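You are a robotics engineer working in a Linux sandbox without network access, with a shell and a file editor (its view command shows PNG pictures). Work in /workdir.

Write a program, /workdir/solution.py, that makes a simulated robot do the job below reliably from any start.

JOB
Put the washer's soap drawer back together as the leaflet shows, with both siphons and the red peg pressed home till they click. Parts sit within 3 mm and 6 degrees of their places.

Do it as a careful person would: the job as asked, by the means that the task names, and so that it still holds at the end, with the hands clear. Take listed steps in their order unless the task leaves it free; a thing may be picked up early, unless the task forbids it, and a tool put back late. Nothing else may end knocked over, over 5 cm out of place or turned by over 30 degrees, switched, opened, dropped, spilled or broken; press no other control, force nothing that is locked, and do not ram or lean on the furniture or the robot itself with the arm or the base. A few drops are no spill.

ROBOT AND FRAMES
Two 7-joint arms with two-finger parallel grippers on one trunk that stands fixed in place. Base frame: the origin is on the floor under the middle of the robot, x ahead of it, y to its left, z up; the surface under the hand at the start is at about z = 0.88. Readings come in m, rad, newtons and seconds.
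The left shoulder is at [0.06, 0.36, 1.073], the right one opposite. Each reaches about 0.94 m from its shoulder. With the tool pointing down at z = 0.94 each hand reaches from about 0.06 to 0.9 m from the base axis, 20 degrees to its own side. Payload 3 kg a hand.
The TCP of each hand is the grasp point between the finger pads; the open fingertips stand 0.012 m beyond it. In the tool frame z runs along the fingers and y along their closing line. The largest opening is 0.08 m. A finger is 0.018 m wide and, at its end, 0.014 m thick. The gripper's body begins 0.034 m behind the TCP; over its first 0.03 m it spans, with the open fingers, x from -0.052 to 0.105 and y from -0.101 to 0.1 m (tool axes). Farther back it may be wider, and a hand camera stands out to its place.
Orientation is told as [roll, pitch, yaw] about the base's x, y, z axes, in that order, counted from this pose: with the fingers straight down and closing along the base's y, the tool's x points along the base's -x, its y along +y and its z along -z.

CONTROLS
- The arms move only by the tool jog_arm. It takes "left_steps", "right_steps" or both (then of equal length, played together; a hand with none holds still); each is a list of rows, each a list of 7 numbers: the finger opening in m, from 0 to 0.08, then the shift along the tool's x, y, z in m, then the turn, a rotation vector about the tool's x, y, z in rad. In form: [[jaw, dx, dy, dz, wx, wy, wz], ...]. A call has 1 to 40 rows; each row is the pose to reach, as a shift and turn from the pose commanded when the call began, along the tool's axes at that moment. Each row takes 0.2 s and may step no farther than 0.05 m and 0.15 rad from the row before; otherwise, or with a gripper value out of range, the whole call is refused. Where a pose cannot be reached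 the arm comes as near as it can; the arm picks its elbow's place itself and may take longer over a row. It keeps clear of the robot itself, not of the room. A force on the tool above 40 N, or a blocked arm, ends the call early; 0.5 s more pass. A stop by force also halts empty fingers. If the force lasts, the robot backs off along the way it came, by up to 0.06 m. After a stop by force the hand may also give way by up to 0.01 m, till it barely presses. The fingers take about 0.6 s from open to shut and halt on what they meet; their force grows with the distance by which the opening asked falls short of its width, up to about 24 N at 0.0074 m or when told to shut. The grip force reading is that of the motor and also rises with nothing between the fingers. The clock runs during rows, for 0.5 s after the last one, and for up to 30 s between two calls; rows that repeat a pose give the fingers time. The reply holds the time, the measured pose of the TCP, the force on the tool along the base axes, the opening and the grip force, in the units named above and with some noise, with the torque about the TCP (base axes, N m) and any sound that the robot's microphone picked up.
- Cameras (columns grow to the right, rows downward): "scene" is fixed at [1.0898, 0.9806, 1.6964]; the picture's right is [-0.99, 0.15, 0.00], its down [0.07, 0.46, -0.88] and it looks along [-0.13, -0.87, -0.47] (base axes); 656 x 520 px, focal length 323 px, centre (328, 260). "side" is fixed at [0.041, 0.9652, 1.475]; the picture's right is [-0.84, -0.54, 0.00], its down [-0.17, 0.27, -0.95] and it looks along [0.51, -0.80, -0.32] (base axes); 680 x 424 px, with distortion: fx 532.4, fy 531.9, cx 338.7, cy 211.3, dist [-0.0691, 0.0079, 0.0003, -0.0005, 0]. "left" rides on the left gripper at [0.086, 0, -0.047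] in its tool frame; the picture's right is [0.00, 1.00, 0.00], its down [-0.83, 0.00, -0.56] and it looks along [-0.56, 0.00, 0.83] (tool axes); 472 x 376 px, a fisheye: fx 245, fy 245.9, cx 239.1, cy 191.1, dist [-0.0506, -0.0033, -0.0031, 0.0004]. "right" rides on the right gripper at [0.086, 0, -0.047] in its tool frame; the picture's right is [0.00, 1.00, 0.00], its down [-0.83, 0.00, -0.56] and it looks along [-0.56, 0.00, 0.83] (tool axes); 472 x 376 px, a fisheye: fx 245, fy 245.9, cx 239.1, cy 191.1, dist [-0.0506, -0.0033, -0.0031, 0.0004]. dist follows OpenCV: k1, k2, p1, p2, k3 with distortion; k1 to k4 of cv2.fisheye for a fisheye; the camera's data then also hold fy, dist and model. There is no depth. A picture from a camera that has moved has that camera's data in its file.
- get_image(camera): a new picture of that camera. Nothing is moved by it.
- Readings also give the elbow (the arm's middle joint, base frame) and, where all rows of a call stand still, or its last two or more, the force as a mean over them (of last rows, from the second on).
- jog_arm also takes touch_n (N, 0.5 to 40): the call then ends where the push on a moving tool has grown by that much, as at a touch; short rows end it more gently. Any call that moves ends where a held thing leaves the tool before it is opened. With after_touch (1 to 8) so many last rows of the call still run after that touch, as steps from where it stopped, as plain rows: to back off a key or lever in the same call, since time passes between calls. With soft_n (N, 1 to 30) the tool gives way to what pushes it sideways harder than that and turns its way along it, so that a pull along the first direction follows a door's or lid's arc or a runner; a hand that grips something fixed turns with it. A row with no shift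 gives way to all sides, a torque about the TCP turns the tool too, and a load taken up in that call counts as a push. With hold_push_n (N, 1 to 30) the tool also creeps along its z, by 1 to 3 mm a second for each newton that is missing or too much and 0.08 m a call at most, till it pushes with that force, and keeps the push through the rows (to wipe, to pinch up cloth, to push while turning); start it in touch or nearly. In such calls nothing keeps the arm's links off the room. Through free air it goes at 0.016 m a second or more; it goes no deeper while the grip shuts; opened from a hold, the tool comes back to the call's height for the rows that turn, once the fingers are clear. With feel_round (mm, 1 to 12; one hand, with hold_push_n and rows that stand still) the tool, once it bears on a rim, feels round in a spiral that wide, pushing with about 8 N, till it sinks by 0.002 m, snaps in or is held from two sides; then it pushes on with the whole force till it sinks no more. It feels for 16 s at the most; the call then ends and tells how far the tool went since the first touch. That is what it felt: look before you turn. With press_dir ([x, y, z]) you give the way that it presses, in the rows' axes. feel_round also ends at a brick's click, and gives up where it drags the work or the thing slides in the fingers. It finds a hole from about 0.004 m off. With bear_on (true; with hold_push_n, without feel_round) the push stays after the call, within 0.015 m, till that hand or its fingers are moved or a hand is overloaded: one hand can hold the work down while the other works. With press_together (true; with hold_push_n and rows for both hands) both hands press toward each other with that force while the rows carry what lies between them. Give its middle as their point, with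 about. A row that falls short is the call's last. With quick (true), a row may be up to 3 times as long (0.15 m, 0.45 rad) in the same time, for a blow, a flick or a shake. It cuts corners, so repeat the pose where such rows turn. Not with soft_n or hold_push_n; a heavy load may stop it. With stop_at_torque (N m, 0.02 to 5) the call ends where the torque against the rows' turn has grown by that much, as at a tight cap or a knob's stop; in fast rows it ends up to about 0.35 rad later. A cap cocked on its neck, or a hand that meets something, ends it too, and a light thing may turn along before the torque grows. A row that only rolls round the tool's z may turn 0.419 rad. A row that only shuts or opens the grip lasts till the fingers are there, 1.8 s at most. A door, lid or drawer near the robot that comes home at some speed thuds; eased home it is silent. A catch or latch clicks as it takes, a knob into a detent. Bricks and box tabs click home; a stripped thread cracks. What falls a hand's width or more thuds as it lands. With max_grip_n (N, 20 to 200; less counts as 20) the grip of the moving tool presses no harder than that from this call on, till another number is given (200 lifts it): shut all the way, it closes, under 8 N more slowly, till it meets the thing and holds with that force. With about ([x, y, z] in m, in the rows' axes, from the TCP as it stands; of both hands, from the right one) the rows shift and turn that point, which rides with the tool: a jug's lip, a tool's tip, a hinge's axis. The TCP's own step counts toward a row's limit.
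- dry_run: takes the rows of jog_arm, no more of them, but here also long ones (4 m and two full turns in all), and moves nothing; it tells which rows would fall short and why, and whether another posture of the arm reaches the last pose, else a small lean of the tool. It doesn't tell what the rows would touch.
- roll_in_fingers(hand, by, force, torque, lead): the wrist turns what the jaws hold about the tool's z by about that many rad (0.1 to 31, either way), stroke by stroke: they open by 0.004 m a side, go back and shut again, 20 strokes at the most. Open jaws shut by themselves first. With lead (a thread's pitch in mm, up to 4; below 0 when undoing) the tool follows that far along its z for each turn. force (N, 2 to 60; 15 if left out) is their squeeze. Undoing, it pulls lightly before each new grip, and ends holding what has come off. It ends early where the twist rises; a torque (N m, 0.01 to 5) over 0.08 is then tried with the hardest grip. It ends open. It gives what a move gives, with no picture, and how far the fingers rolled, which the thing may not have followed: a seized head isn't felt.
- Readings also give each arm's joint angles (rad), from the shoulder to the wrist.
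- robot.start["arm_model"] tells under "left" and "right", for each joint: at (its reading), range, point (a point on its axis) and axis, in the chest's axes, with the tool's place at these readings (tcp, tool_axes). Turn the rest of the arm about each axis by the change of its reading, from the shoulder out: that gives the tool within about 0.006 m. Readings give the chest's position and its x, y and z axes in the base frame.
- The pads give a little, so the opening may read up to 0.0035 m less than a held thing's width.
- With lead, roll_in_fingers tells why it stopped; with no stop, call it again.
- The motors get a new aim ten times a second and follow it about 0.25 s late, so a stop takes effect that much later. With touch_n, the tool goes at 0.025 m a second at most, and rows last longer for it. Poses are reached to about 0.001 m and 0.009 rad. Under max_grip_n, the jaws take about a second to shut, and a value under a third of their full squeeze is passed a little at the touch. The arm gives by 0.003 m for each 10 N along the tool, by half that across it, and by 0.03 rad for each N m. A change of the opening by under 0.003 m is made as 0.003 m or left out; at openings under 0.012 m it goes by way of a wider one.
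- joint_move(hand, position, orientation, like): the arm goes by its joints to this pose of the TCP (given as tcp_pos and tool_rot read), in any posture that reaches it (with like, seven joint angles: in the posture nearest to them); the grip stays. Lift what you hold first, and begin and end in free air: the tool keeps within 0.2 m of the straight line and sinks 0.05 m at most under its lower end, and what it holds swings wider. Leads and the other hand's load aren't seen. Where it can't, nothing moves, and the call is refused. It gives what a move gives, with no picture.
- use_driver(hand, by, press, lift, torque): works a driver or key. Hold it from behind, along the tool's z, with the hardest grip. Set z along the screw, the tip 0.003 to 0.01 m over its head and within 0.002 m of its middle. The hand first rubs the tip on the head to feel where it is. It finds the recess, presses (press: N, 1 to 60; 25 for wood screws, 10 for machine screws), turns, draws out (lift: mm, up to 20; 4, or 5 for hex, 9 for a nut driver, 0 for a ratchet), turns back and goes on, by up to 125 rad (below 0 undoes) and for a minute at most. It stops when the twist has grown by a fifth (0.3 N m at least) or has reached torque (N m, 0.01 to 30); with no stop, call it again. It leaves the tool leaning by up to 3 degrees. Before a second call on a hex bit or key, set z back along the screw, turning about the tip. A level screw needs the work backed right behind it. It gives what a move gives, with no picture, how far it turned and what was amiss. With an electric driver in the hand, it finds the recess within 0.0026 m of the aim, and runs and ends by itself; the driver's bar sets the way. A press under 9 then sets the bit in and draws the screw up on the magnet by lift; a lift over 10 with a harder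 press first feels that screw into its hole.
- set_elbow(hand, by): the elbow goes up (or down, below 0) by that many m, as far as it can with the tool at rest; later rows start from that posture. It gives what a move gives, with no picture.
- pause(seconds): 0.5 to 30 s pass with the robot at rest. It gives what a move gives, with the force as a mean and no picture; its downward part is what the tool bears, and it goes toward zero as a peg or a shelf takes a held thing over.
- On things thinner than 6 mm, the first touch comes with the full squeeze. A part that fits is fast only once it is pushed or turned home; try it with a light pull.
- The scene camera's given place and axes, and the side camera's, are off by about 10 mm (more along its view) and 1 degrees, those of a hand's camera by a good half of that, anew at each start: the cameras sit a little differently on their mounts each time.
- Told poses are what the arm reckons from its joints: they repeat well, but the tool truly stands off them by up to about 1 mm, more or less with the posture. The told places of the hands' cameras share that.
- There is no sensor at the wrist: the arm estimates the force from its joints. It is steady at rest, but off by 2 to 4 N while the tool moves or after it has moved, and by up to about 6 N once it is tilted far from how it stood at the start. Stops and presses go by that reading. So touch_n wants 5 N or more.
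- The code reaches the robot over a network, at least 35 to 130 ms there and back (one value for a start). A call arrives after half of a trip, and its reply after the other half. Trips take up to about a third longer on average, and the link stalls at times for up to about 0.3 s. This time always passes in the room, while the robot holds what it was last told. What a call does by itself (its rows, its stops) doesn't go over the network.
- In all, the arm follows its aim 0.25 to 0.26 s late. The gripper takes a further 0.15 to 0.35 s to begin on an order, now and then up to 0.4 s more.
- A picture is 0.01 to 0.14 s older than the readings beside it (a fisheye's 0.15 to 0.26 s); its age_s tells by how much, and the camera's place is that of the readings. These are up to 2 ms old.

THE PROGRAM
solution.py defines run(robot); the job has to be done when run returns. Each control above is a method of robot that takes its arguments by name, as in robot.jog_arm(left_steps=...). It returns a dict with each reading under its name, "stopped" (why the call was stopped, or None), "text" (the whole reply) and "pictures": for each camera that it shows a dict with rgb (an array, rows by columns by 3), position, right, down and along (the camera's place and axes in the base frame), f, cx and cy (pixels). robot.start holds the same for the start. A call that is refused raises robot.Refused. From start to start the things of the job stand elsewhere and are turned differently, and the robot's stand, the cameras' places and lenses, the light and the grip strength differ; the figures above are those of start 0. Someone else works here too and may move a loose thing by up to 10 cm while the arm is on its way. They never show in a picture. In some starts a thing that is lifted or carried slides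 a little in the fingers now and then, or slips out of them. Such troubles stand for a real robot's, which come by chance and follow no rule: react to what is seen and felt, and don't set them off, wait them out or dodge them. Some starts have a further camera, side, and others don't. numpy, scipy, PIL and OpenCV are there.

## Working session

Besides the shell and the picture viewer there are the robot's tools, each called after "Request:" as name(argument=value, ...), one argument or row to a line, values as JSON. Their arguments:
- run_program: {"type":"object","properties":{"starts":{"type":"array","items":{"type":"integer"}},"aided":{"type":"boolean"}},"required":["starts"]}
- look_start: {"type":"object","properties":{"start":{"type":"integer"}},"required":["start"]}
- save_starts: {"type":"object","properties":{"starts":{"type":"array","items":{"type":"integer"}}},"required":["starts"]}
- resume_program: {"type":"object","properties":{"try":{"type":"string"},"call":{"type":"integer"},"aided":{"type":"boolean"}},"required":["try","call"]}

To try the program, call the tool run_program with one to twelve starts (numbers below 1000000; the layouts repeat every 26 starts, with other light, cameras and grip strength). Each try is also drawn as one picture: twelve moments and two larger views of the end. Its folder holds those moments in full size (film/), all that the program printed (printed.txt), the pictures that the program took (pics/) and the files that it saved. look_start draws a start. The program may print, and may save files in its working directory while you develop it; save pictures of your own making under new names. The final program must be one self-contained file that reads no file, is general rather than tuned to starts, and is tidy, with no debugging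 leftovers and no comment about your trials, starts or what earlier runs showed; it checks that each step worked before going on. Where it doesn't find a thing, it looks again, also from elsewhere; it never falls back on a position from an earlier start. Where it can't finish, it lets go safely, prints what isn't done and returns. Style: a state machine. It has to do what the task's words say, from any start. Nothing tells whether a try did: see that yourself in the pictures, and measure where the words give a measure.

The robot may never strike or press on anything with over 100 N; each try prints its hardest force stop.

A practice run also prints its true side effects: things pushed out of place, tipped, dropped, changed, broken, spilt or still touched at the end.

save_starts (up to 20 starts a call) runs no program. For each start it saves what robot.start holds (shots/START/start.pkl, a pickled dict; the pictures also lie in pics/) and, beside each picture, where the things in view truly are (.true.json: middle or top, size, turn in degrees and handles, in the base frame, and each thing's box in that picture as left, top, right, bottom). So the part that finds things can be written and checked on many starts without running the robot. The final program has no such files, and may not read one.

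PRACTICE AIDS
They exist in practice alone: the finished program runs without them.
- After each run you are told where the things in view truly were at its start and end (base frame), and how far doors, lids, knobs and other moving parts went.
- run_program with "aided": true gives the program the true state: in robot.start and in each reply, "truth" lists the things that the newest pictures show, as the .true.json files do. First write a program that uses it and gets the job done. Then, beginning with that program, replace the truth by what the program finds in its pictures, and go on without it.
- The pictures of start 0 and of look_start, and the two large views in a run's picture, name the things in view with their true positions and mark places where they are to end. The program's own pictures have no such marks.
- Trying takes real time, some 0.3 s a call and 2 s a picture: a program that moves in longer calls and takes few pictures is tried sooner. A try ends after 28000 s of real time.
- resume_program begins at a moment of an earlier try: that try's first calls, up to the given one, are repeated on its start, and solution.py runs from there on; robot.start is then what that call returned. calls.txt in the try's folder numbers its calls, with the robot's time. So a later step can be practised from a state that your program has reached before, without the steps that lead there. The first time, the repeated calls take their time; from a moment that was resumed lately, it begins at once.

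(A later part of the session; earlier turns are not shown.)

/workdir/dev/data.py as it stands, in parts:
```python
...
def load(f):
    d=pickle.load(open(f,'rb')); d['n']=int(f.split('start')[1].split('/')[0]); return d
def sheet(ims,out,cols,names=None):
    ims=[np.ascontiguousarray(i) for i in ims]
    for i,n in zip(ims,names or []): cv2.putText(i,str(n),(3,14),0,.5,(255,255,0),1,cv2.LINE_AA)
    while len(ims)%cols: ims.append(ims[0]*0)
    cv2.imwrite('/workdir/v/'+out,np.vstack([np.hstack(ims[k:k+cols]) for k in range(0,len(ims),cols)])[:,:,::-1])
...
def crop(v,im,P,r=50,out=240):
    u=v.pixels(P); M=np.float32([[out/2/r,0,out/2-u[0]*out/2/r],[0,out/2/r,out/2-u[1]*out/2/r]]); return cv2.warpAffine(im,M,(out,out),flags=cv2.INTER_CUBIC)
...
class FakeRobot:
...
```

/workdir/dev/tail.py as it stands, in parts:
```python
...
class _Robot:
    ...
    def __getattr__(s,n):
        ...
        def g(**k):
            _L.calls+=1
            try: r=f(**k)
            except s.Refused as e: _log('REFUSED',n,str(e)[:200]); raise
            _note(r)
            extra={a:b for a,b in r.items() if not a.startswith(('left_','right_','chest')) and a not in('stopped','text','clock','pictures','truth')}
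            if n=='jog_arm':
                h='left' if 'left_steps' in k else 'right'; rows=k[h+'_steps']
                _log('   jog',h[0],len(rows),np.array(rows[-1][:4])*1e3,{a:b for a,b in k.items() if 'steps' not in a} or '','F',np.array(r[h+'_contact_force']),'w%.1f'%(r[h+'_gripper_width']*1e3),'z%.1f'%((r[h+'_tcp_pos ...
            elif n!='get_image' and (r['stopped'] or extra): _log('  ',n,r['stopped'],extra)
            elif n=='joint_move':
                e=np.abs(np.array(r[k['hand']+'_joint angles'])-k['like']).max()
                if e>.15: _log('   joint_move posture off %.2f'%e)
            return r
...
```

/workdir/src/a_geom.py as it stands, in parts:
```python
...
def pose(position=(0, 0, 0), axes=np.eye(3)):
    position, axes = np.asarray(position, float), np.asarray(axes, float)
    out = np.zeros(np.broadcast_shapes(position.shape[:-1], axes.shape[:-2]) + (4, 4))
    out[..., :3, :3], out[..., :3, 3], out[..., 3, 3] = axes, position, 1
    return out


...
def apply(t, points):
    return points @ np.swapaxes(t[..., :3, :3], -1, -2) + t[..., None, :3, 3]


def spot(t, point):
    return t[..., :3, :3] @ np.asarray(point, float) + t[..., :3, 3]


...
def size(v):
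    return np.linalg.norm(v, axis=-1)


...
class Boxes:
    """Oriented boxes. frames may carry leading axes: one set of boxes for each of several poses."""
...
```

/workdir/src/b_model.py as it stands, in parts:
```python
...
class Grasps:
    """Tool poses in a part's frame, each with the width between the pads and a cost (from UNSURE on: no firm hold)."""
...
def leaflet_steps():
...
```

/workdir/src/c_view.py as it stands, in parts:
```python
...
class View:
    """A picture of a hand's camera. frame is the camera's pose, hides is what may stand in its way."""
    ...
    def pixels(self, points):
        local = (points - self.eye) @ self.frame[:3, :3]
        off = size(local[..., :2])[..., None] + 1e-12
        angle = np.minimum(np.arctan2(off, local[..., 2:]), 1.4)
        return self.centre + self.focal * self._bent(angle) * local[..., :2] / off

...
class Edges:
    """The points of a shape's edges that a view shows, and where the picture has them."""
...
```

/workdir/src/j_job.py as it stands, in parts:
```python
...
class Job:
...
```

Request:
run_program(
  starts=[5,22],
  aided=true,
)

```text
start 5: the program ran to its end; ended at 1758 s after 983 calls; force stops 0; side effects: none; picture: runs/011_start5/film.png
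truly, at the start (base frame, m): divider middle [0.655, 0.16, 0.919], turned -90.0 degrees; divider middle [0.655, 0.1, 0.919], turned -90.0 degrees; liquid gate middle [0.735, 0.16, 0.919], turned -90.0 degrees; fluff sieve middle [0.735, 0.1, 0.919], turned -90.0 degrees; softener cover middle [0.822, -0.281, 0.902], turned 104.0 degrees; measuring beaker middle [0.812, -0.148, 0.916], turned -133.0 degrees; drawer front middle [0.706, -0.374, 0.921], turned -31.0 degrees; softener siphon middle [0.777, 0.197, 0.898], turned -79.0 degrees; bleach siphon middle [0.82, 0.1, 0.908], turned -90.0 degrees; release peg middle [0.82, -0.01, 0.906], turned -90.0 degrees; crank washer crank middle [0.65, -0.46, 1.099], turned to -0.0 degrees (shut 0.0, open 360.0); dispenser body middle [0.705, -0.092, 0.912], turned -90.0 degrees; wringer top roller middle [0.73, 0.42, 1.079], turned to -0.0 degrees (shut 0.0, open 360.0); drawer board middle [0.73, -0.1, 0.891], turned -90.0 degrees; wringer crank middle [0.746, 0.42, 1.025], turned to 0.0 degrees (shut 0.0, open 360.0); drawer leaflet middle [0.97, -0.122, 1.023], turned -90.0 degrees
truly, at the end (base frame, m): divider middle [0.737, -0.108, 0.891], turned -129.0 degrees; divider middle [0.674, -0.099, 0.919], turned -90.0 degrees; liquid gate middle [0.803, 0.048, 0.891], turned -158.0 degrees; fluff sieve middle [0.736, -0.021, 0.919], turned 90.0 degrees; softener cover middle [0.675, -0.02, 0.902], turned -92.0 degrees; measuring beaker middle [0.736, -0.179, 0.916], turned -157.0 degrees; drawer front middle [0.705, -0.228, 0.921], turned -90.0 degrees; softener siphon middle [0.378, -0.091, 0.904], turned -79.0 degrees; bleach siphon middle [0.485, -0.009, 0.904], turned 43.0 degrees; release peg middle [0.704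, 0.022, 0.906], turned -126.0 degrees; crank washer crank middle [0.65, -0.46, 1.099], turned to -0.0 degrees (shut 0.0, open 360.0); wringer top roller middle [0.73, 0.42, 1.079], turned to -0.0 degrees (shut 0.0, open 360.0); wringer crank middle [0.746, 0.42, 1.025], turned to 0.0 degrees (shut 0.0, open 360.0)
truly, parts that move: crank washer crank turns from 0 (shut) to 360 (open) degrees: -0 at the start, -0 to -0 on the way, -0 at the end; wringer top roller turns from 0 (shut) to 360 (open) degrees: -0 at the start, -0 to -0 on the way, -0 at the end; wringer crank turns from 0 (shut) to 360 (open) degrees: 0 at the start, 0 to 0 on the way, 0 at the end
softener siphon: the right hand did not get through: out of reach
bleach siphon: the right hand did not get through: out of reach
bleach siphon: it is not in the fingers as it should be
first divider: it does not sit in its place
first divider: it does not lie as it seemed to
second divider: it does not sit in its place
fluff sieve: the left hand did not get through: stopped in row 6 (left hand): the held thing left the tool; the commanded pose is now the measured one
fluff sieve: it does not sit in its place
liquid gate: the left arm did not get through: stopped (left hand): the held thing left the tool; the commanded pose is now the measured one
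liquid gate: there is no room for a hand to take it
measuring beaker: it does not sit in its place
measuring beaker: there is no room for a hand to take it
softener cover: the right hand did not get through: stopped in row 6 (right hand): the held thing left the tool; the commanded pose is now the measured one
softener cover: it does not sit in its place
release peg: it does not sit in its place
drawer front: the right hand did not get through: stopped in row 6 (right hand): the held thing left the tool; the commanded pose is now the measured one
Not done: softener siphon, bleach siphon, first divider, second divider, fluff sieve, liquid gate, measuring beaker, softener cover, release peg
calls 983 pics 191 clock 1758 cpu 280 wall 2266

start 22: the program ran to its end; ended at 1673 s after 934 calls; force stops 0; side effects: none; picture: runs/011_start22/film.png
truly, at the start (base frame, m): divider middle [0.605, 0.26, 0.919], turned -90.0 degrees; divider middle [0.605, 0.2, 0.919], turned -90.0 degrees; liquid gate middle [0.685, 0.26, 0.919], turned -90.0 degrees; fluff sieve middle [0.685, 0.2, 0.919], turned -90.0 degrees; softener cover middle [0.682, -0.185, 0.902], turned 78.0 degrees; measuring beaker middle [0.743, -0.296, 0.916], turned 119.0 degrees; drawer front middle [0.67, -0.313, 0.92], turned 0.0 degrees; softener siphon middle [0.613, 0.287, 0.898], turned -93.0 degrees; bleach siphon middle [0.557, -0.025, 0.898], turned -36.0 degrees; release peg middle [0.77, 0.09, 0.906], turned -90.0 degrees; crank washer crank middle [0.6, -0.36, 1.099], turned to -0.0 degrees (shut 0.0, open 360.0); wringer top roller middle [0.68, 0.52, 1.079], turned to -0.0 degrees (shut 0.0, open 360.0); dispenser body middle [0.655, 0.008, 0.912], turned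 -90.0 degrees; wringer crank middle [0.696, 0.52, 1.025], turned to 0.0 degrees (shut 0.0, open 360.0); drawer board middle [0.68, 0.0, 0.891], turned -90.0 degrees
truly, at the end (base frame, m): divider middle [0.624, -0.001, 0.919], turned -91.0 degrees; divider middle [0.688, -0.014, 0.891], turned -134.0 degrees; liquid gate middle [0.687, 0.047, 0.891], turned -134.0 degrees; fluff sieve middle [0.685, 0.115, 0.898], turned 177.0 degrees; softener cover middle [0.623, 0.078, 0.902], turned -90.0 degrees; measuring beaker middle [0.686, -0.08, 0.916], turned 100.0 degrees; drawer front middle [0.655, -0.128, 0.921], turned -90.0 degrees; softener siphon middle [0.382, 0.1, 0.904], turned 41.0 degrees; bleach siphon middle [0.428, -0.027, 0.904], turned 178.0 degrees; release peg middle [0.653, 0.128, 0.906], turned -11.0 degrees; crank washer crank middle [0.6, -0.36, 1.099], turned to -0.0 degrees (shut 0.0, open 360.0); wringer top roller middle [0.68, 0.52, 1.079], turned to -0.0 degrees (shut 0.0, open 360.0); wringer crank middle [0.696, 0.52, 1.025], turned to 0.0 degrees (shut 0.0, open 360.0); crank washer middle [0.6, -0.573, 1.0], turned 90.0 degrees; crank washer paddle middle [0.6, -0.58, 0.932], turned to -0.0 degrees (shut 0.0, open 360.0)
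truly, parts that move: crank washer crank turns from 0 (shut) to 360 (open) degrees: -0 at the start, -0 to -0 on the way, -0 at the end; wringer top roller turns from 0 (shut) to 360 (open) degrees: -0 at the start, -0 to -0 on the way, -0 at the end; wringer crank turns from 0 (shut) to 360 (open) degrees: 0 at the start, 0 to 0 on the way, 0 at the end; island cupboard drawer slides from 0 (shut) to 420 (open) mm: 0 at the start, 0 to 0 on the way, 0 at the end; crank washer paddle turns from 0 (shut) to 360 (open) degrees: -0 at the start, -0 to -0 on the way, -0 at the end
no click
bleach siphon: it does not sit in its place
bleach siphon: it is not in the fingers as it should be
bleach siphon: the right hand did not get through: stopped in row 9 (right hand): the force on the tool changed by as much as was asked; the commanded pose now lies on the row's line, as far along as the tool got
first divider: the left hand did not get through: stopped in row 6 (left hand): the held thing left the tool; the commanded pose is now the measured one
first divider: the fingers shut to 0.0 mm instead of 4.0 mm
second divider: it does not sit in its place
second divider: the fingers shut to 0.0 mm instead of 4.0 mm
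fluff sieve: it does not sit in its place
fluff sieve: it does not sit in its place
liquid gate: the left hand did not get through: stopped in row 6 (left hand): the held thing left the tool; the commanded pose is now the measured one
liquid gate: it does not sit in its place
measuring beaker: it does not sit in its place
measuring beaker: there is no room for a hand to take it
softener cover: it does not sit in its place
softener cover: there is no room for a hand to take it
release peg: the left arm did not get through: out of reach
release peg: it does not sit in its place
Not done: bleach siphon, first divider, second divider, fluff sieve, liquid gate, measuring beaker, softener cover, release peg
calls 934 pics 179 clock 1673 cpu 229 wall 2305
```

```bash
cd /workdir; cut -c1-190 runs/011_start5/log.txt | head -150
```

```text
[0] STATE find_drawer  clock 0 cpu 3 wall 1
[1]    jog l 4 [  80.     0.     0.  -134.2]  F [-1.5  0.7 -0.3] w79.9 z391.0  {"left joints allow a turn about the tool's z of": [4.014, -1.745]}
[2]    jog r 4 [  80.     0.     0.  -141.7]  F [-0.2  1.  -1.1] w79.9 z391.6  {"right joints allow a turn about the tool's z of": [1.745, -3.84]}
[10] STATE calibrate  clock 13 cpu 10 wall 19
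[48] STATE survey  clock 87 cpu 18 wall 88
[54]   look l n655 s0.79 drift [-0.9  1.   0.4] [ 0.   0.1 -0. ]
[57]   look l n255 s0.93 drift [-0.1 -0.3 -0.3] [-0. -0. -0.]
[61]   look l n517 s0.93 drift [-0.2  0.2 -0.5] [ 0.1  0.1 -0.1]
[67]   look r n615 s0.77 drift [-0.4  0.4  0.2] [-0.   0.  -0.1]
[70]   look r n304 s0.92 drift [ 0.   0.  -0.5] [-0.1  0.   0. ]
[73]   look r n703 s0.69 drift [-0.6 -1.  -0.1] [-0.2  0.   0.1]
[73]   search softener siphon merit 1.36 bore 2 err [-0.8 -0.8  0.4] tilt 88/90 t1
[73]   search bleach siphon merit 1.86 bore 25 err [ 0.6 -0.9  0.2] tilt 0/0 t1
[73]   search fluff sieve merit 1.59 bore 0 err [ 0.4 -0.8 -0.5] tilt 0/0 t1
[73]   search liquid gate merit 1.65 bore 0 err [ 0.5 -0.9 -0.4] tilt 0/0 t1
[73]   search measuring beaker merit 1.52 bore 0 err [ 0.3 -0.7  0.2] tilt 0/0 t1
[73]   search softener cover merit 1.71 bore 0 err [ 0.2 -1.1 -0.1] tilt 0/0 t1
[73]   search release peg merit 1.51 bore 0 err [ 0.7 -1.1  1.2] tilt 178/180 t1
[73]   search drawer front merit 1.55 bore 0 err [ 0.  -1.5 -0.2] tilt 1/0 t2
[73]   search first divider merit 1.73 bore 0 err [ 0.6 -0.8 -0.8] tilt 0/0 t1
[73]   search second divider merit 1.69 bore 0 err [ 0.6 -1.  -0.5] tilt 1/0 t1
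[73] STATE choose  clock 135 cpu 33 wall 142
[73] STATE inspect softener siphon clock 135 cpu 33 wall 142
[81]   look l n72 s0.78 drift [ 0.  0. -0.] [-0. -0. -0.]
[85]   look l n258 s0.76 drift [0.  0.3 0.1] [ 0.1  0.2 -0.1]
[85]   search softener siphon merit 1.64 bore 12 err [-1.  -0.5  0.9] tilt 94/90 t1
[85] STATE pick softener siphon clock 171 cpu 40 wall 176
[85]   pick_plans 45 l c9.0 lean4 w19 at[ 9. -0. 19.] t8
[86]    jog l 1 [35.  0.  0.  0.]  F [-0.6  0.6  1. ] w35.0 z77.0  {"left joints allow a turn about the tool's z of": [0.873, -5.236]}
[91]   look l n12 s0.58 drift [0. 0. 0.] [-0.  0.  0.]
[91]   confirm True [-2.4  0.1  0.7] [0.3 3.9 0.6] bore 17 err [-0.4 -0.3 -0.3] tilt 90/90
[92]    jog l 8 [35.   1.1 -0.9 38.2] {'touch_n': 8} F [-1.9  1.  -0.3] w35.0 z35.5  {"left joints allow a turn about the tool's z of": [4.189, -1.92]}
[94]   look l n0 s0.00 drift [0. 0. 0.] [-0.  0.  0.]
[94]   confirm True [ 0.1  0.1 -0. ] [ 0.  -0.3 -0.4] bore 34 err [-0.4 -0.4 -0.3] tilt 90/90
[95]    jog l 1 [35.   0.2  0.6  1.8] {'touch_n': 8} F [-2.3  0.1  0.2] w35.0 z34.1  {"left joints allow a turn about the tool's z of": [4.189, -1.92]}
[96]    jog l 9 [35.  -0.2 -0.3 16.3] {'touch_n': 8} F [-1.6 -0.9  1.2] w35.0 z17.4  {"left joints allow a turn about the tool's z of": [4.189, -1.92]}
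[97]    jog l 1 [0. 0. 0. 0.]  F [-1.4 -0.5  0.6] w17.8 z17.6  {"left joints allow a turn about the tool's z of": [4.189, -1.92]}
[99]    jog l 6 [  0.    0.1   0.1 -16. ] {'touch_n': 20} F [-1.  -0.2 -1.1] w17.8 z34.2  {"left joints allow a turn about the tool's z of": [4.189, -1.92]}
[100]    jog l 6 [  0.    0.3   0.4 -44. ]  F [-1.6  0.6 -0.5] w17.8 z77.3  {"left joints allow a turn about the tool's z of": [4.189, -1.92]}
[100] STATE hold softener siphon clock 201 cpu 48 wall 211
[102]   look l n11 s0.64 drift [ 0. -0.  0.] [-0.  0. -0.]
[102]   hold merit 1.86 1 shift [ 1.1 -0.5 -1.3] [ 0.1  0.5 -0.3] bore 65 err [-0.9 -0.3  0.6] tilt 91/90
[102]   place_plans 0  t0
[102]   go 0 None t0
[102] STATE hand_over softener siphon clock 202 cpu 48 wall 214
[102] STATE put_down softener siphon clock 202 cpu 50 wall 216
[102]   put_down_plans 97 l c0.3 lean14 t1
[105]    jog l 8 [ 0.   4.9  8.  38.9] {'touch_n': 8} F [0.1 0.1 0.5] w17.8 z31.9  {"left joints allow a turn about the tool's z of": [2.443, -4.014]}
[106]    jog l 19 [ 0.   2.3  4.5 21.1] {'touch_n': 8} F [-1.2  0.1  0.8] w17.8 z10.8  {"left joints allow a turn about the tool's z of": [2.443, -4.538]}
[107]    jog l 1 [37.8  0.   0.   0. ]  F [-1.2  0.1  0.9] w37.6 z10.8  {"left joints allow a turn about the tool's z of": [2.443, -4.538]}
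[109]    jog l 12 [ 37.8  -7.3 -12.1 -58.3]  F [-1.1  1.2 -1.7] w37.6 z71.3  {"left joints allow a turn about the tool's z of": [2.443, -4.014]}
[109] STATE choose softener siphon clock 224 cpu 54 wall 247
[109] STATE inspect softener siphon clock 224 cpu 54 wall 247
[110]    jog l 1 [80.  0.  0.  0.]  F [-0.6  0.7 -1.3] w79.5 z71.2  {"left joints allow a turn about the tool's z of": [2.443, -4.014]}
[115]   look l n498 s0.87 drift [1.1 0.4 0.4] [-0.  -0.  -0.1]
[119]   look l n20 s0.80 drift [0. 0. 0.] [-0.  0. -0.]
[119]   search softener siphon merit 1.79 bore 12 err [-0.1 -0.6 -0.8] tilt 90/90 t0
[119] STATE pick softener siphon clock 245 cpu 57 wall 270
[119]   pick_plans 451 l c4.6 lean0 w19 at[ 9. -0.  8.] t4
[120]    jog l 1 [35.  0.  0.  0.]  F [-1.4 -1.4  1.6] w35.0 z85.8  {"left joints allow a turn about the tool's z of": [1.745, -4.014]}
[124]   look l n0 s0.00 drift [0. 0. 0.] [-0.  0. -0.]
[124]   confirm True [ 0.1  0.2 -0. ] [0.2 0.  0.7] bore 19 err [-0.1 -0.5 -0.7] tilt 90/90
[125]    jog l 8 [35.  -0.   0.  36.8] {'touch_n': 8} F [-0.6  0.4  1.8] w35.0 z26.1  {"left joints allow a turn about the tool's z of": [1.92, -4.014]}
[127]   look l n0 s0.00 drift [ 0. -0.  0.] [-0.  0.  0.]
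[127]   confirm True [0.  0.2 0.3] [ 0.3  0.1 -0.6] bore 36 err [-0.4 -0.5 -0.6] tilt 90/90
[128]    jog l 2 [35.  -0.4 -0.5  2. ] {'touch_n': 8} F [-1.1  0.9  1.2] w35.0 z24.3  {"left joints allow a turn about the tool's z of": [1.92, -4.014]}
[129]    jog l 8 [35.   0.2  0.4 15.9] {'touch_n': 8} F [ 0.1 -0.7  0.8] w35.0 z8.3  {"left joints allow a turn about the tool's z of": [2.443, -4.014]}
[130]    jog l 1 [0. 0. 0. 0.]  F [-0.5 -0.7  0.6] w17.5 z8.3  {"left joints allow a turn about the tool's z of": [2.443, -4.014]}
[132]    jog l 6 [  0.   -0.   -0.1 -16. ] {'touch_n': 20} F [-1.7  1.7 -0.7] w17.5 z24.3  {"left joints allow a turn about the tool's z of": [1.92, -4.014]}
[133]    jog l 6 [  0.   -0.1  -0.2 -44. ]  F [-0.3  0.2 -1. ] w17.5 z68.4  {"left joints allow a turn about the tool's z of": [1.92, -3.84]}
[133] STATE hold softener siphon clock 267 cpu 62 wall 296
[135]   look l n7 s1.00 drift [0. 0. 0.] [-0.  0. -0.]
[135]   hold merit 1.72 1 shift [ 1.6  0.2 -1.6] [-0.   1.   0.4] bore 65 err [1.  0.8 0.2] tilt 91/90
[135]   place_plans 0  t0
[135]   go 0 None t0
[135] STATE hand_over softener siphon clock 268 cpu 62 wall 298
[136]    jog r 1 [31.  0.  0.  0.]  F [0.7 0.8 1.5] w31.0 z411.3  {"right joints allow a turn about the tool's z of": [3.84, -5.411]}
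[143]   look l n0 s0.00 drift [0. 0. 0.] [0. 0. 0.]
[143]   hold merit 1.31 1 shift [ 1.6 -0.3 -0.5] [ 0.  -0.  -0.8] bore 94 err [-0.2  1.5 -1.7] tilt 17/16
[145]   look r n478 s0.77 drift [ 0.6  1.2 -0. ] [-0.  0.  0.]
[145]   confirm True [-2.4  0.2  2.7] [-1.1  1.9  0.3] bore 100 err [-1.3 -0.6  0.6] tilt 15/16
[146]    jog r 8 [31.  -0.6 -0.1 35.9] {'touch_n': 8} F [0.5 0.3 0.4] w31.0 z153.9  {"right joints allow a turn about the tool's z of": [3.491, -2.443]}
[148]   look r n436 s0.82 drift [0.8 1.2 0.1] [0. 0. 0.]
[148]   confirm True [-0.6 -0.  -0.1] [0.1 0.1 0.1] bore 103 err [-0.4 -1.1  0.3] tilt 15/16
[149]    jog r 1 [31.  -0.5 -0.1  1.6] {'touch_n': 8} F [0.4 0.2 1. ] w31.0 z153.3  {"right joints allow a turn about the tool's z of": [3.491, -2.443]}
[150]    jog r 9 [31.   0.7 -0.1 16.1] {'touch_n': 8} F [-0.8 -0.6  0.2] w31.0 z138.6  {"right joints allow a turn about the tool's z of": [3.491, -2.443]}
[151]    jog r 1 [0. 0. 0. 0.]  F [-3.  -0.1  0.3] w18.2 z138.1  {"right joints allow a turn about the tool's z of": [3.491, -2.443]}
[153]    jog l 1 [27.  0.  0.  0.]  F [-0.8 -2.4  2.5] w27.7 z112.1  {"left joints allow a turn about the tool's z of": [1.396, -4.189]}
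[155]    jog l 12 [ 27.   0.   0. -55.]  F [-0.1 -2.5  1.2] w27.7 z123.8  {"left joints allow a turn about the tool's z of": [1.396, -4.189]}
[155] STATE hold softener siphon clock 299 cpu 68 wall 347
[157]   look r n557 s0.83 drift [0.9 1.3 0.5] [0.  0.1 0. ]
[157]   hold merit 1.81 1 shift [ 0.2 -0.8 -0.2] [ 0.5 -1.9 -0.1] bore 107 err [-0.4 -1.1  0.1] tilt 16/16
[159]   place_plans 14 r c0.1 lean13 w19 at[ 1.3  1.9 38. ] t0
[161] STATE insert softener siphon clock 309 cpu 68 wall 362
[163]   look r n513 s0.90 drift [ 0.1 -0.1  0.3] [ 0.1 -0.1 -0. ]
[163]   hold merit 1.88 1 shift [0.5 1.3 0.1] [-0.7  1.6  0.1] bore 109 err [ 0.2 -0.3 -0.3] tilt 2/1
[164]    jog r 7 [ 0.   7.3 -1.2 34. ] {'touch_n': 8} F [ 0.6  0.2 -1.2] w18.2 z91.3  {"right joints allow a turn about the tool's z of": [4.712, -1.396]}
[164]   watch_plans 21 l c3.0 lean50 t1
[170]   look r n405 s0.95 drift [0.1 0.1 0.3] [ 0.1  0.  -0. ]
[172]   look l n482 s0.83 drift [ 1.  -0.7 -0.1] [-0.2 -0.2 -0.1]
[172]   hold merit 1.84 2 shift [ 0.2 -0.1  0.5] [ 0.5 -0.9 -0.2] bore 114 err [ 1.  -1.  -0.4] tilt 1/1
[173]    jog r 2 [ 0.  -0.  -0.4 -0.4]  F [ 0.7  0.7 -0.8] w18.2 z91.5  {"right joints allow a turn about the tool's z of": [4.712, -1.396]}
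[175]   look r n412 s0.95 drift [ 0.2 -0.2  0.4] [ 0.1  0.  -0. ]
[177]   look l n480 s0.83 drift [ 1.1 -0.7 -0.2] [-0.2 -0.2 -0.1]
[177]   hold merit 1.87 2 shift [-0.   0.2 -0.1] [ 0.  -0.3 -0.1] bore 118 err [ 0.3 -0.7  0.1] tilt 0/0
[178]    jog r 1 [0.  0.1 0.1 0. ]  F [ 1.  -0.2 -0.4] w18.2 z91.4  {"right joints allow a turn about the tool's z of": [4.712, -1.396]}
[179]    jog r 9 [ 0.   4.5 -0.3 20.4] {'touch_n': 8} F [ 0.5  0.6 -1.8] w18.2 z70.7  {"right joints allow a turn about the tool's z of": [4.712, -1.396]}
[180]    jog r 13 [ 0.   3.9 -0.  18.8] {'touch_n': 8} F [ 1.3  0.5 -0.8] w18.2 z51.3  {"right joints allow a turn about the tool's z of": [4.712, -1.396]}
[181]    jog r 1 [27.  0.  0.  0.]  F [ 1.2  0.5 -0.7] w27.1 z51.3  {"right joints allow a turn about the tool's z of": [4.712, -1.396]}
[183]    jog r 14 [ 27.  -0.   0. -55.]  F [0.  0.2 0.1] w27.1 z104.2  {"right joints allow a turn about the tool's z of": [4.712, -1.396]}
[183] STATE press softener siphon clock 339 cpu 71 wall 405
[183]   press_plans 144 r c0.1 lean0 t1
[187]    jog r 1 [0. 0. 0. 0.]  F [ 1.2  0.6 -0.1] w0.0 z104.3  {"right joints allow a turn about the tool's z of": [4.712, -1.396]}
[191]   look r n479 s0.93 drift [-0.2 -0.2  0.4] [ 0.1  0.  -0. ]
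[192]    jog r 11 [ 0.   0.3 -0.1 40.9] {'touch_n': 8} F [ 0.9  0.6 -0.3] w0.0 z67.8  {"right joints allow a turn about the tool's z of": [4.712, -1.396]}
[193]    jog r 33 [ 0.  -0.1  0.4 25.9] {'touch_n': 28} F [-7.1 -2.5 23.6] w0.0 z56.2  {"right joints allow a turn about the tool's z of": [4.712, -1.571], 'heard': 'snap'}
[194]    jog r 11 [  0.    0.2  -0.2 -55. ]  F [ 0.6  1.1 -1.6] w0.0 z96.5  {"right joints allow a turn about the tool's z of": [4.712, -1.396]}
[194] SETBACK the right hand did not get through: out of reach
[194] STATE recover softener siphon clock 365 cpu 74 wall 434
[194] STATE choose softener siphon clock 365 cpu 74 wall 434
[194] STATE inspect bleach siphon clock 365 cpu 74 wall 434
[197]    jog l 1 [80.  0.  0.  0.]  F [-1.4  1.1 -0.8] w79.9 z411.1  {"left joints allow a turn about the tool's z of": [5.411, -3.84]}
[202]   look l n217 s0.86 drift [ 0.6  0.2 -0.1] [ 0.1  0.2 -0.1]
[206]   look l n329 s0.82 drift [-0.3  0.3 -0.5] [-0.1  0.1 -0. ]
[206]   search bleach siphon merit 1.89 bore 35 err [ 0.7 -0.5  0.5] tilt 1/0 t0
[206] STATE pick bleach siphon clock 387 cpu 77 wall 455
[206]   pick_plans 88 l c0.4 lean16 w19 at[-0.5  0.  20.9] t3
[207]    jog l 1 [35.  0.  0.  0.]  F [-1.5 -0.2  1.3] w34.7 z105.4  {"left joints allow a turn about the tool's z of": [3.316, -2.793]}
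[211]   look l n185 s0.84 drift [ 0.5  0.  -0.3] [ 0.2  0.3 -0.2]
[211]   confirm True [ 0. -0. -0.] [-0.   0.  -0.2] bore 55 err [ 0.7 -0.5  0.5] tilt 1/0
[212]    jog l 8 [35.  -0.7  0.4 37.6] {'touch_n': 8} F [-0.6  1.2  0.7] w34.7 z37.8  {"left joints allow a turn about the tool's z of": [1.047, -5.236]}
[214]   look l n68 s0.60 drift [ 0.7 -0.1 -0.3] [ 0.2  0.3 -0.2]
[214]   confirm True [-0.1  0.5  0.5] [ 0.3 -0.4 -0.3] bore 75 err [ 0.5 -0.2  1. ] tilt 1/0
[215]    jog l 1 [35.  -0.2 -0.5  1.4] {'touch_n': 8} F [-1.4  0.5  0.5] w34.7 z36.2  {"left joints allow a turn about the tool's z of": [1.047, -5.236]}
[216]    jog l 8 [35.   0.4 -0.1 16. ] {'touch_n': 8} F [-2.   0.8  1.3] w34.7 z20.6  {"left joints allow a turn about the tool's z of": [1.047, -5.236]}
[217]    jog l 1 [0. 0. 0. 0.]  F [-0.6 -0.1  0.9] w19.1 z21.6  {"left joints allow a turn about the tool's z of": [1.047, -5.236]}
[219]    jog l 6 [  0.    4.4  -0.1 -15.4] {'touch_n': 20} F [-0.5  1.5 -1.3] w19.1 z37.0  {"left joints allow a turn about the tool's z of": [1.047, -5.236]}
[220]    jog l 6 [  0.   12.1  -0.2 -42.3]  F [-0.7  0.9 -0.6] w19.1 z80.3  {"left joints allow a turn about the tool's z of": [1.047, -5.236]}
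[220] STATE hold bleach siphon clock 410 cpu 81 wall 482
[222]   look l n219 s0.76 drift [ 0.7  0.2 -0.5] [ 0.2  0.2 -0.2]
[222]   hold merit 1.93 1 shift [ 1.  -0.  -0.7] [-0.5 -1.1 -0.1] bore 88 err [ 0.9 -0.5  1.2] tilt 0/0
[222]   place_plans 3 l c0.2 lean16 w19 at[ 0.  -1.4 20.6] t0
[223] STATE insert bleach siphon clock 414 cpu 81 wall 488
[225]   look l n528 s0.85 drift [0.7 0.6 0.3] [0.1 0.1 0. ]
[225]   hold merit 1.92 1 shift [-0.6  0.3 -0.2] [0. 0. 0.] bore 100 err [ 0.5 -0.2  0.2] tilt 0/0
[226]    jog l 8 [  0.  -11.    1.1  33.3] {'touch_n': 8} F [-2.6  0.6  0. ] w19.1 z73.0  {"left joints allow a turn about the tool's z of": [1.571, -4.712]}
[226]   watch_plans 19 r c4.8 lean29 t1
[230]   look l n457 s0.84 drift [0.5 0.6 0.1] [0.1 0.1 0. ]
[232]   look r n599 s0.78 drift [-0.5  0.1 -1.1] [ 0.1 -0.1 -0.1]
[232]   hold merit 1.91 2 shift [ 1.  -0.1 -0.1] [ 0.3 -0.8  0.1] bore 114 err [ 1.7 -0.1  1.3] tilt 1/0
```

View /workdir/runs/011_start5/film.png

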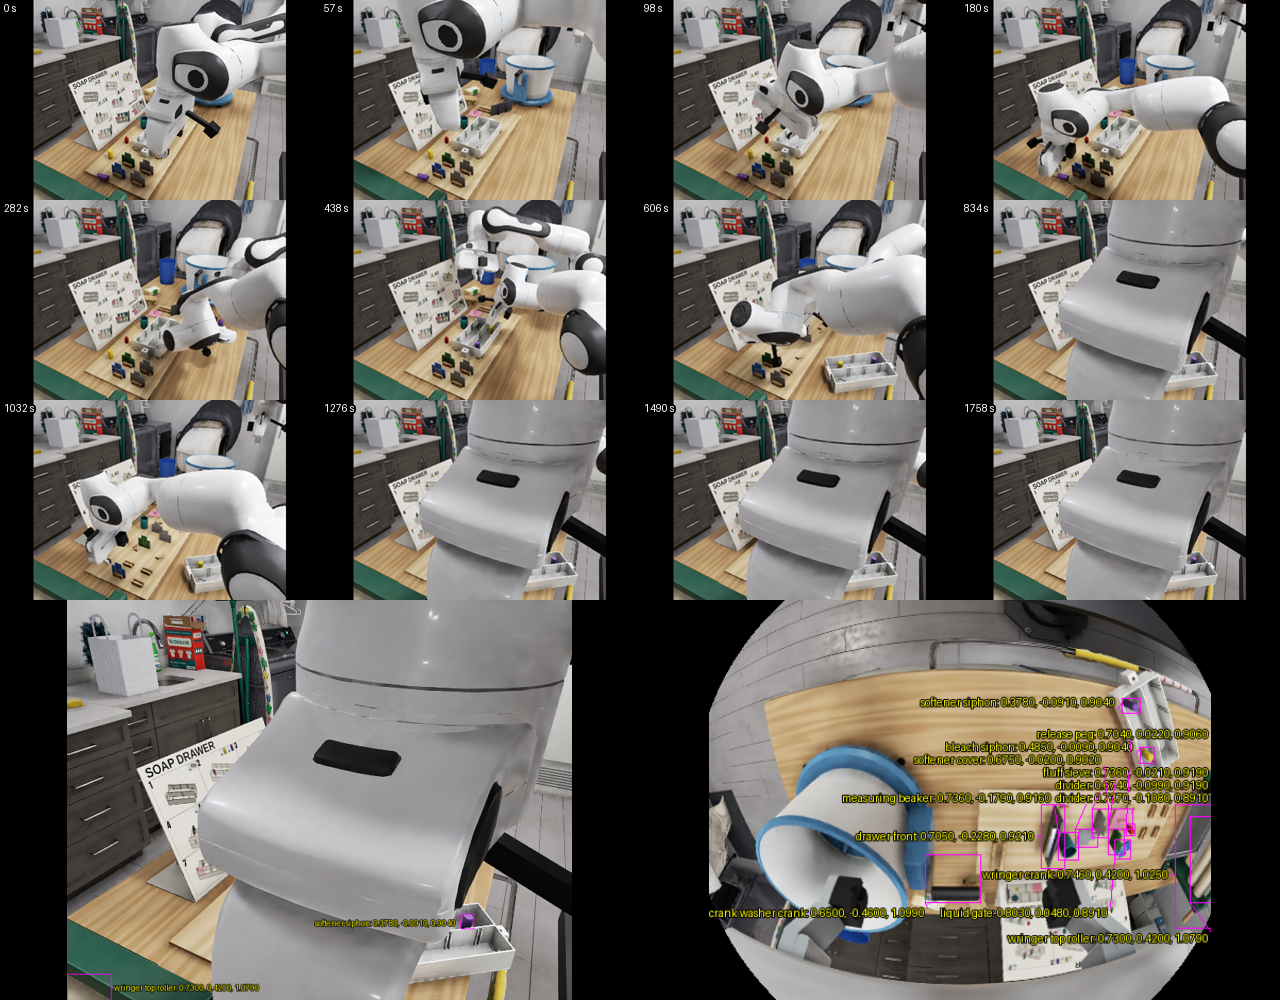

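```bash
cd /workdir && sed -i "s/not a.startswith(('left_','right_','chest'))/not a.startswith(('left','right','chest'))/" dev/tail.py; cat > lg.sh <<'E'
#!/bin/bash
# lg.sh run from to : condensed log
awk -v a=$2 -v b=$3 '{n=substr($1,2)+0} n>=a&&n<=b' runs/$1/log.txt | sed -E 's/\{"(left|right) joints allow[^]]*\](, )?//; s/ +/ /g; s/\[ /[/g; s/ \]/]/g; s/\{.touch_n.: ([0-9]+)\}/T\1/; s/the commanded pose.*//; s/ clock.*//; s/-0\. /0 /g; s/\. / /g; s/\.\]/]/g; s/ \}$//' | grep -vE "${4:-^$}" | cut -c1-170
E
chmod +x lg.sh; ./lg.sh 011_start5 233 470 "look"
```

```text
[233] jog l 2 [0 0.6 -1.2 0.4] F [-1.8 0.7 0.7] w19.1 z73.3
[234] jog l 9 [0 -6.6 -0.8 20.4] T8 F [-2.1 0.9 1.2] w19.1 z51.6
[235] jog l 13 [0 -5.2 0.1 18] T8 F [-1.8 1 1.5] w19.1 z33.3
[236] jog l 1 [27 0 0 0] F [-1.9 1 1.7] w27.1 z33.2
[238] jog l 14 [27 0 0 -55] F [-0.4 0.6 0] w27.1 z85.2
[238] STATE press bleach siphon
[238] press_plans 92 r c0.2 lean0 t1
[246] jog r 11 [0 0.1 -0.3 41] T8 F [2.1 -0.3 0] w0.0 z67.8
[247] jog r 33 [0 -0.3 0.3 26.2] T28 F [-4 -2.5 23.8] w0.0 z55.9 'heard': 'snap'}
[248] jog r 11 [0 0.3 -0.5 -55] F [0.8 -0.3 -1.1] w0.0 z96.8
[248] SETBACK the right hand did not get through: out of reach
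[248] STATE recover bleach siphon
[248] STATE choose bleach siphon
[248] STATE inspect bleach siphon
[249] jog r 1 [80 0 0 0] F [0.7 -0.3 -1] w79.9 z96.7
[258] search bleach siphon merit 1.27 bore 29 err [0.8 -0.1 0.9] tilt 4/0 t2
[258] STATE pick bleach siphon
[258] pick_plans 240 r c0.2 lean4 w19 at[0 0 21] t4
[259] jog r 1 [35 0 0 0] F [2 -1.9 0.6] w35.3 z112.5
[264] confirm True [-1.7 -1.8 -0.1] [-2.9 2.9 0.1] bore 41 err [0.9 -1.2 0.7] tilt 3/0
[265] jog r 8 [35 -1.1 0.1 37.2] T8 F [0.6 -0.9 1] w35.3 z44.5
[267] confirm True [-0.3 0.4 -0] [0.1 0.9 -0.8] bore 50 err [0.6 -0.9 0.7] tilt 2/0
[268] jog r 3 [35 -0.3 -0.1 2.7] T8 F [0.1 -1.1 0.5] w35.3 z41.5
[269] jog r 8 [35 -0.3 0 15.4] T8 F [0 0.3 0.6] w35.3 z26.7
[270] jog r 1 [0 0 0 0] F [0 2 1.4] w19.1 z27.0
[272] jog r 6 [0 -0.6 -0.4 -16] T20 F [-0.2 -0.7 -4.2] w19.1 z41.7
[273] jog r 6 [0 -1.2 -1.7 -43.9] F [1.3 1.6 -4.2] w19.1 z86.1
[273] STATE hold bleach siphon
[275] hold merit 0.79 1 shift [0 0 0] [0 0 0] bore 56 err [0.9 0.5 -0.1] tilt 2/2
[275] SETBACK it is not in the fingers as it should be
[275] STATE recover bleach siphon
[275] STATE hold bleach siphon
[275] STATE put_down bleach siphon
[275] put_down_plans 96 r c0.3 lean20 t1
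[277] jog r 9 [0 6.8 -12 37.5] T8 F [-0.6 -0.9 -3.6] w19.1 z37.1
[278] jog r 19 [0 3.9 -7.2 21] T8 F [-0.6 -0.9 -1.6] w19.1 z31.7 stopped in row 9 (right hand): the force on the tool changed by as much as was asked; 
[279] jog r 1 [39.1 0 0 0] F [-0.7 -0.3 1.8] w38.9 z32.3
[281] jog r 12 [39.1 -9.9 18.1 -56.3] F [0.9 -0.6 -0.7] w38.9 z91.5
[281] STATE choose bleach siphon
[281] STATE inspect first divider
[284] jog l 1 [80 0 0 0] F [-0.3 1.1 0.5] w79.9 z410.9
[294] search first divider merit 1.68 bore 0 err [0.4 -0.9 -0] tilt 1/0 t1
[294] STATE pick first divider
[294] pick_plans 215 r c0.1 lean1 w4 at[0 0 55] t2
[297] jog r 1 [20 0 0 0] F [0.5 -0.7 -0.7] w20.1 z410.5
[302] confirm True [0 0.1 0.1] [0 -0.1 -0.1] bore 0 err [0.5 -0.9 0.1] tilt 1/0
[303] jog r 8 [20 -0.1 -0.2 36.5] T8 F [-0.7 0.7 -0.9] w20.1 z73.8
[305] confirm True [0.1 0.5 0.1] [0.5 -0.1 -0] bore 0 err [0.8 -1 0.2] tilt 1/0
[306] jog r 2 [20 -0.6 -0.1 2.6] T8 F [0.1 0.3 0.2] w20.1 z70.6
[307] jog r 8 [20 0.9 0.4 15.2] T8 F [1.2 0.1 -0.9] w20.1 z55.2
[308] jog r 1 [0 0 0 0] F [1.2 0.3 -0.7] w3.3 z55.6
[310] jog r 6 [0 -0.4 -0.1 -16] T20 F [0.9 0.8 -0.9] w3.3 z72.0
[311] jog r 6 [0 -1 -0.2 -44] F [0.8 0.2 -1.2] w3.3 z116.6
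[311] STATE hold first divider
[313] hold merit 1.73 1 shift [0.6 -0.3 -1.8] [0.2 -1.5 -0.5] bore 0 err [0.8 -0.2 1.8] tilt 3/0
[313] place_plans 2 r c0.0 lean1 w4 at[-0.3 0.6 53.4] t0
[314] STATE insert first divider
[316] hold merit 1.36 1 shift [3 0 0.3] [0.4 -2.6 1.2] bore 0 err [-1.5 -1 5.3] tilt 3/2
[317] jog r 8 [0 -3.6 -0.1 35] T8 F [0.3 1.7 0.1] w3.3 z106.3
[317] watch_plans 10 l c2.8 lean44 t1
[324] hold merit 1.25 2 shift [-2.9 -0.7 6.2] [-0.4 4.7 0.2] bore 0 err [-0.2 -1.3 -0.5] tilt 4/4
[325] jog r 9 [0 3.2 0.7 -5.8] F [1.7 0 -0.5] w3.3 z112.1
[329] hold merit 1.22 2 shift [0.2 0.3 0.1] [0.1 -0.1 -0.2] bore 0 err [-0.6 -1 -1] tilt 0/0
[330] jog r 1 [0 0.2 0 -0.4] F [1.3 0 0.1] w3.3 z112.5
[331] jog r 2 [0 0.1 -0.1 4.2] T8 F [1.4 -0.6 -0.3] w3.3 z108.4
[332] jog r 31 [0 0.8 -0.5 46.1] T8 F [0.7 0.4 0.1] w3.3 z62.2
[333] jog r 1 [12.5 0 0 0] F [0.7 0.5 0.2] w12.2 z62.2
[335] jog r 14 [12.5 0 0 -55] F [0 -0.1 0.2] w12.2 z116.7
[335] STATE verify first divider
[339] jog r 1 [80 0 0 0] F [0.4 0.7 -0.1] w79.9 z116.7
[346] seated False [-1.1 0.7 -2.8] [0 0.1 0.6] err [1 -0.8 -0.4] tilt 0/0
[346] SETBACK it does not sit in its place
[346] STATE recover first divider
[346] STATE choose first divider
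[346] STATE inspect first divider
[353] search first divider merit 1.11 bore 0 err [-169.9 54.1 -17.3] tilt 90/0 t2
[353] STATE pick first divider
[353] pick_plans 157 l c4.1 lean33 w4 at[0 22 32] t3
[356] jog l 1 [20 0 0 0] F [-1.1 0.7 -0.8] w20.5 z410.9
[361] confirm False [0 0 0] [0 0 0] bore 0 err [-169.9 54.1 -17.3] tilt 90/0
[361] SETBACK it does not lie as it seemed to
[361] STATE recover first divider
[362] jog l 15 [20 0.1 -33 -50.1] T15 F [1.2 0.2 -0.8] w20.5 z137.5
[362] STATE choose first divider
[362] STATE inspect second divider
[363] jog l 1 [80 0 0 0] F [1.3 0.1 -0.7] w79.9 z137.3
[371] search second divider merit 1.48 bore 0 err [-1.4 -0.9 0.2] tilt 2/0 t1
[371] STATE pick second divider
[371] pick_plans 175 r c0.2 lean13 w4 at[0 -0.5 54.9] t2
[374] jog r 1 [20 0 0 0] F [0.8 0.1 -0.4] w19.8 z410.7
[379] confirm True [0.4 0.2 -0.4] [0.8 -0.7 -0.1] bore 0 err [-1.6 -1 -0.3] tilt 1/0
[380] jog r 8 [20 0.7 0.2 37.2] T8 F [0.2 1.1 0.7] w19.8 z72.0
[382] confirm True [0.1 -0.6 -0.6] [-0.4 0 -0.1] bore 0 err [-2 -1 -0.8] tilt 2/0
[383] jog r 2 [20 0.6 0.1 2.4] T8 F [0.5 0 1.5] w19.8 z69.7
[384] jog r 8 [20 0 0.2 15.9] T8 F [0.8 1.7 1.3] w19.8 z54.4
[385] jog r 1 [0 0 0 0] F [1.6 2 -0.5] w4.0 z54.3
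[387] jog r 6 [0 -3.6 -0.1 -15.6] T20 F [2.2 2.1 -1.6] w4.0 z70.9
[388] jog r 6 [0 -10 -0.2 -42.9] F [1.1 0.9 -1.7] w4.0 z114.4
[388] STATE hold second divider
[390] hold merit 1.56 1 shift [-2.5 -0.4 -0.6] [-0.5 -5.4 -0.9] bore 0 err [2.9 -0.7 0.4] tilt 4/0
[390] place_plans 2 r c0.1 lean10 w4 at[-0.5 -3 53.9] t0
[392] STATE insert second divider
[394] hold merit 1.51 1 shift [0.4 0.1 -0.2] [0.3 4.2 0.5] bore 0 err [0.3 -0.4 0] tilt 4/3
[395] jog r 8 [0 5.7 -0.3 35.1] T8 F [0.7 0 0.2] w4.0 z106.2
[395] watch_plans 3 l c3.0 lean58 t1
[401] hold merit 1.12 2 shift [-0.1 -0.4 2.4] [0 -0.7 0.5] bore 0 err [-0.2 -0.5 -1.2] tilt 1/1
[402] jog r 2 [0 -0.4 0.7 -2.8] F [1 0.6 -1.1] w4.0 z108.9
[406] hold merit 1.21 2 shift [0.1 0.2 -0.3] [0 -0.1 -0.2] bore 0 err [-0.3 -0.3 -1.3] tilt 0/1
[407] jog r 1 [0 0.3 0.4 0.1] F [1.3 0.1 -1.9] w4.0 z108.8
[408] jog r 2 [0 0.7 -0.5 4.1] T8 F [0.4 -0.5 -1.3] w4.0 z104.8
[409] jog r 31 [0 10.6 0.3 44.9] T8 F [0.5 1.1 0.5] w4.0 z58.2
[410] jog r 1 [12.5 0 0 0] F [1.3 1.6 0.7] w11.9 z58.1
[412] jog r 14 [12.5 0 0 -55] F [0.8 1.5 -0.4] w11.9 z112.2
[412] STATE verify second divider
[416] jog r 1 [80 0 0 0] F [1.6 -0.5 0.7] w79.9 z112.2
[424] seated False [0.9 1.7 -2.3] [0.2 0.3 -0.4] err [1 -1 0.2] tilt 0/0
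[424] SETBACK it does not sit in its place
[424] STATE recover second divider
[424] STATE choose second divider
[424] STATE inspect second divider
[431] search second divider merit 0.86 bore 0 none t1
[431] STATE survey second divider
[470] search softener siphon merit 0.93 bore 0 none t2
[470] search bleach siphon merit 1.06 bore 2 err [1.3 -1 -0.4] tilt 2/0 t2
[470] search fluff sieve merit 1.43 bore 0 err [0.3 -0.7 -0.6] tilt 0/0 t1
[470] search liquid gate merit 1.66 bore 0 err [0.2 -0.7 -0.7] tilt 0/0 t1
[470] search measuring beaker merit 1.59 bore 0 err [0.6 -0.3 0.8] tilt 1/0 t1
[470] search softener cover merit 1.67 bore 0 err [0.3 -0.1 0.8] tilt 2/0 t1
[470] search release peg merit 1.49 bore 0 err [0.5 -0.1 0.7] tilt 176/180 t1
[470] search drawer front merit 1.48 bore 0 err [0.6 -1.4 -0.1] tilt 1/0 t1
[470] search first divider merit 1.27 bore 0 err [-188.9 121.5 6.1] tilt 143/0 t3
[470] search second divider merit 1.27 bore 0 err [-301.2 47.7 -15.3] tilt 77/0 t3
[470] STATE choose second divider
[470] STATE inspect fluff sieve
```

```bash
cd /workdir && cat > dev/ov.py <<'E'
"""ov.py run call[,call...] [r]: overlays of the events that end at these calls"""
exec(open('/workdir/dev/data.py').read())
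def runlog(run): return pickle.load(open(f'/workdir/runs/{run}/log.pkl','rb'))
def runview(run,L,call):
    c,h,frame,told,hf,hh=[p for p in L['pics'] if p[0]==call][0]
    j=json.load(open(f'/workdir/runs/{run}/pics/{call:03d}_{h}.json')); j['rgb']=cv2.imread(f'/workdir/runs/{run}/pics/{call:03d}_{h}.png')[:,:,::-1]
    v=View(j,h); v.frame=frame; v.hides=Boxes(hf,hh); v.call=call; return v
def restore(run,L,call):
    k=max((k for k in L['snaps'] if k[0]<=call),key=lambda k:k[0]); k=[x for x in L['snaps'] if x[0]==k[0]][-1]; s=pickle.loads(L['snaps'][k])
    job=Job(FakeRobot(L['start'])); S=job.scene; S.bench,S.drawer,S.leaflet,S.white=s['scene']; job.rig.order,job.rig.mount,job.rig.drift=s['rig']; job.rig.reply=s['reply']
    for p,x in zip(S.parts,s['parts']):
        p.pose,p.bore,p.holder,g,p.clicked,p.done=x; p.grasp=g and Grasps(*g)
    job.part=None if s['part'] is None else S.parts[s['part']]; return job
PARTS={p.name:p for p in leaflet_steps()}
def overlay(v,shape,T,r=None,out=300):
    c=spot(T,shape.middle); r=r or max(25,1.5*v.focal[0]*shape.radius/size(v.eye-c)); im=crop(v,v.rgb,c,r,out); u0=v.pixels(c)
    e=Edges(v,shape,T,1.5)
    for p in v.pixels(apply(T,e.points)): cv2.circle(im,tuple(np.round(((p-u0)*out/2/r+out/2)*8).astype(int)),7,(0,255,0),-1,cv2.LINE_AA,3)
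    return im
if __name__=='__main__':
    run=sys.argv[1]; L=runlog(run); ims=[];names=[]
    for call in sys.argv[2].split(','):
        if call[0]=='p':
            v=runview(run,L,int(call[1:])); ims.append(cv2.resize(v.rgb[:,48:424],(300,300))); names.append(call); continue
        for e in L['ev']:
            if e['call']==int(call) and e['pose'] is not None:
                for c,h,fr in e['views'][-3:]:
                    ims.append(overlay(runview(run,L,c),PARTS[e['name']].shape,e['pose'],float(sys.argv[3]) if sys.argv[3:] else None)); names.append(f"{c}{h[0]} {e['kind']}")
    sheet(ims,'a.png',min(5,len(ims)),names)
E
python dev/ov.py 011_start5 143,145,177,258,313,316,329,390,406
```

```text
Traceback (most recent call last):
  File "/workdir/dev/ov.py", line 28, in <module>
    ims.append(overlay(runview(run,L,c),PARTS[e['name']].shape,e['pose'],float(sys.argv[3]) if sys.argv[3:] else None)); names.append(f"{c}{h[0]} {e['kind']}")
                       ~~~~~~~^^^^^^^^^
  File "/workdir/dev/ov.py", line 6, in runview
    j=json.load(open(f'/workdir/runs/{run}/pics/{call:03d}_{h}.json')); j['rgb']=cv2.imread(f'/workdir/runs/{run}/pics/{call:03d}_{h}.png')[:,:,::-1]
                ~~~~^^^^^^^^^^^^^^^^^^^^^^^^^^^^^^^^^^^^^^^^^^^^^^^^^
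FileNotFoundError: [Errno 2] No such file or directory: '/workdir/runs/011_start5/pics/143_left.json'
```

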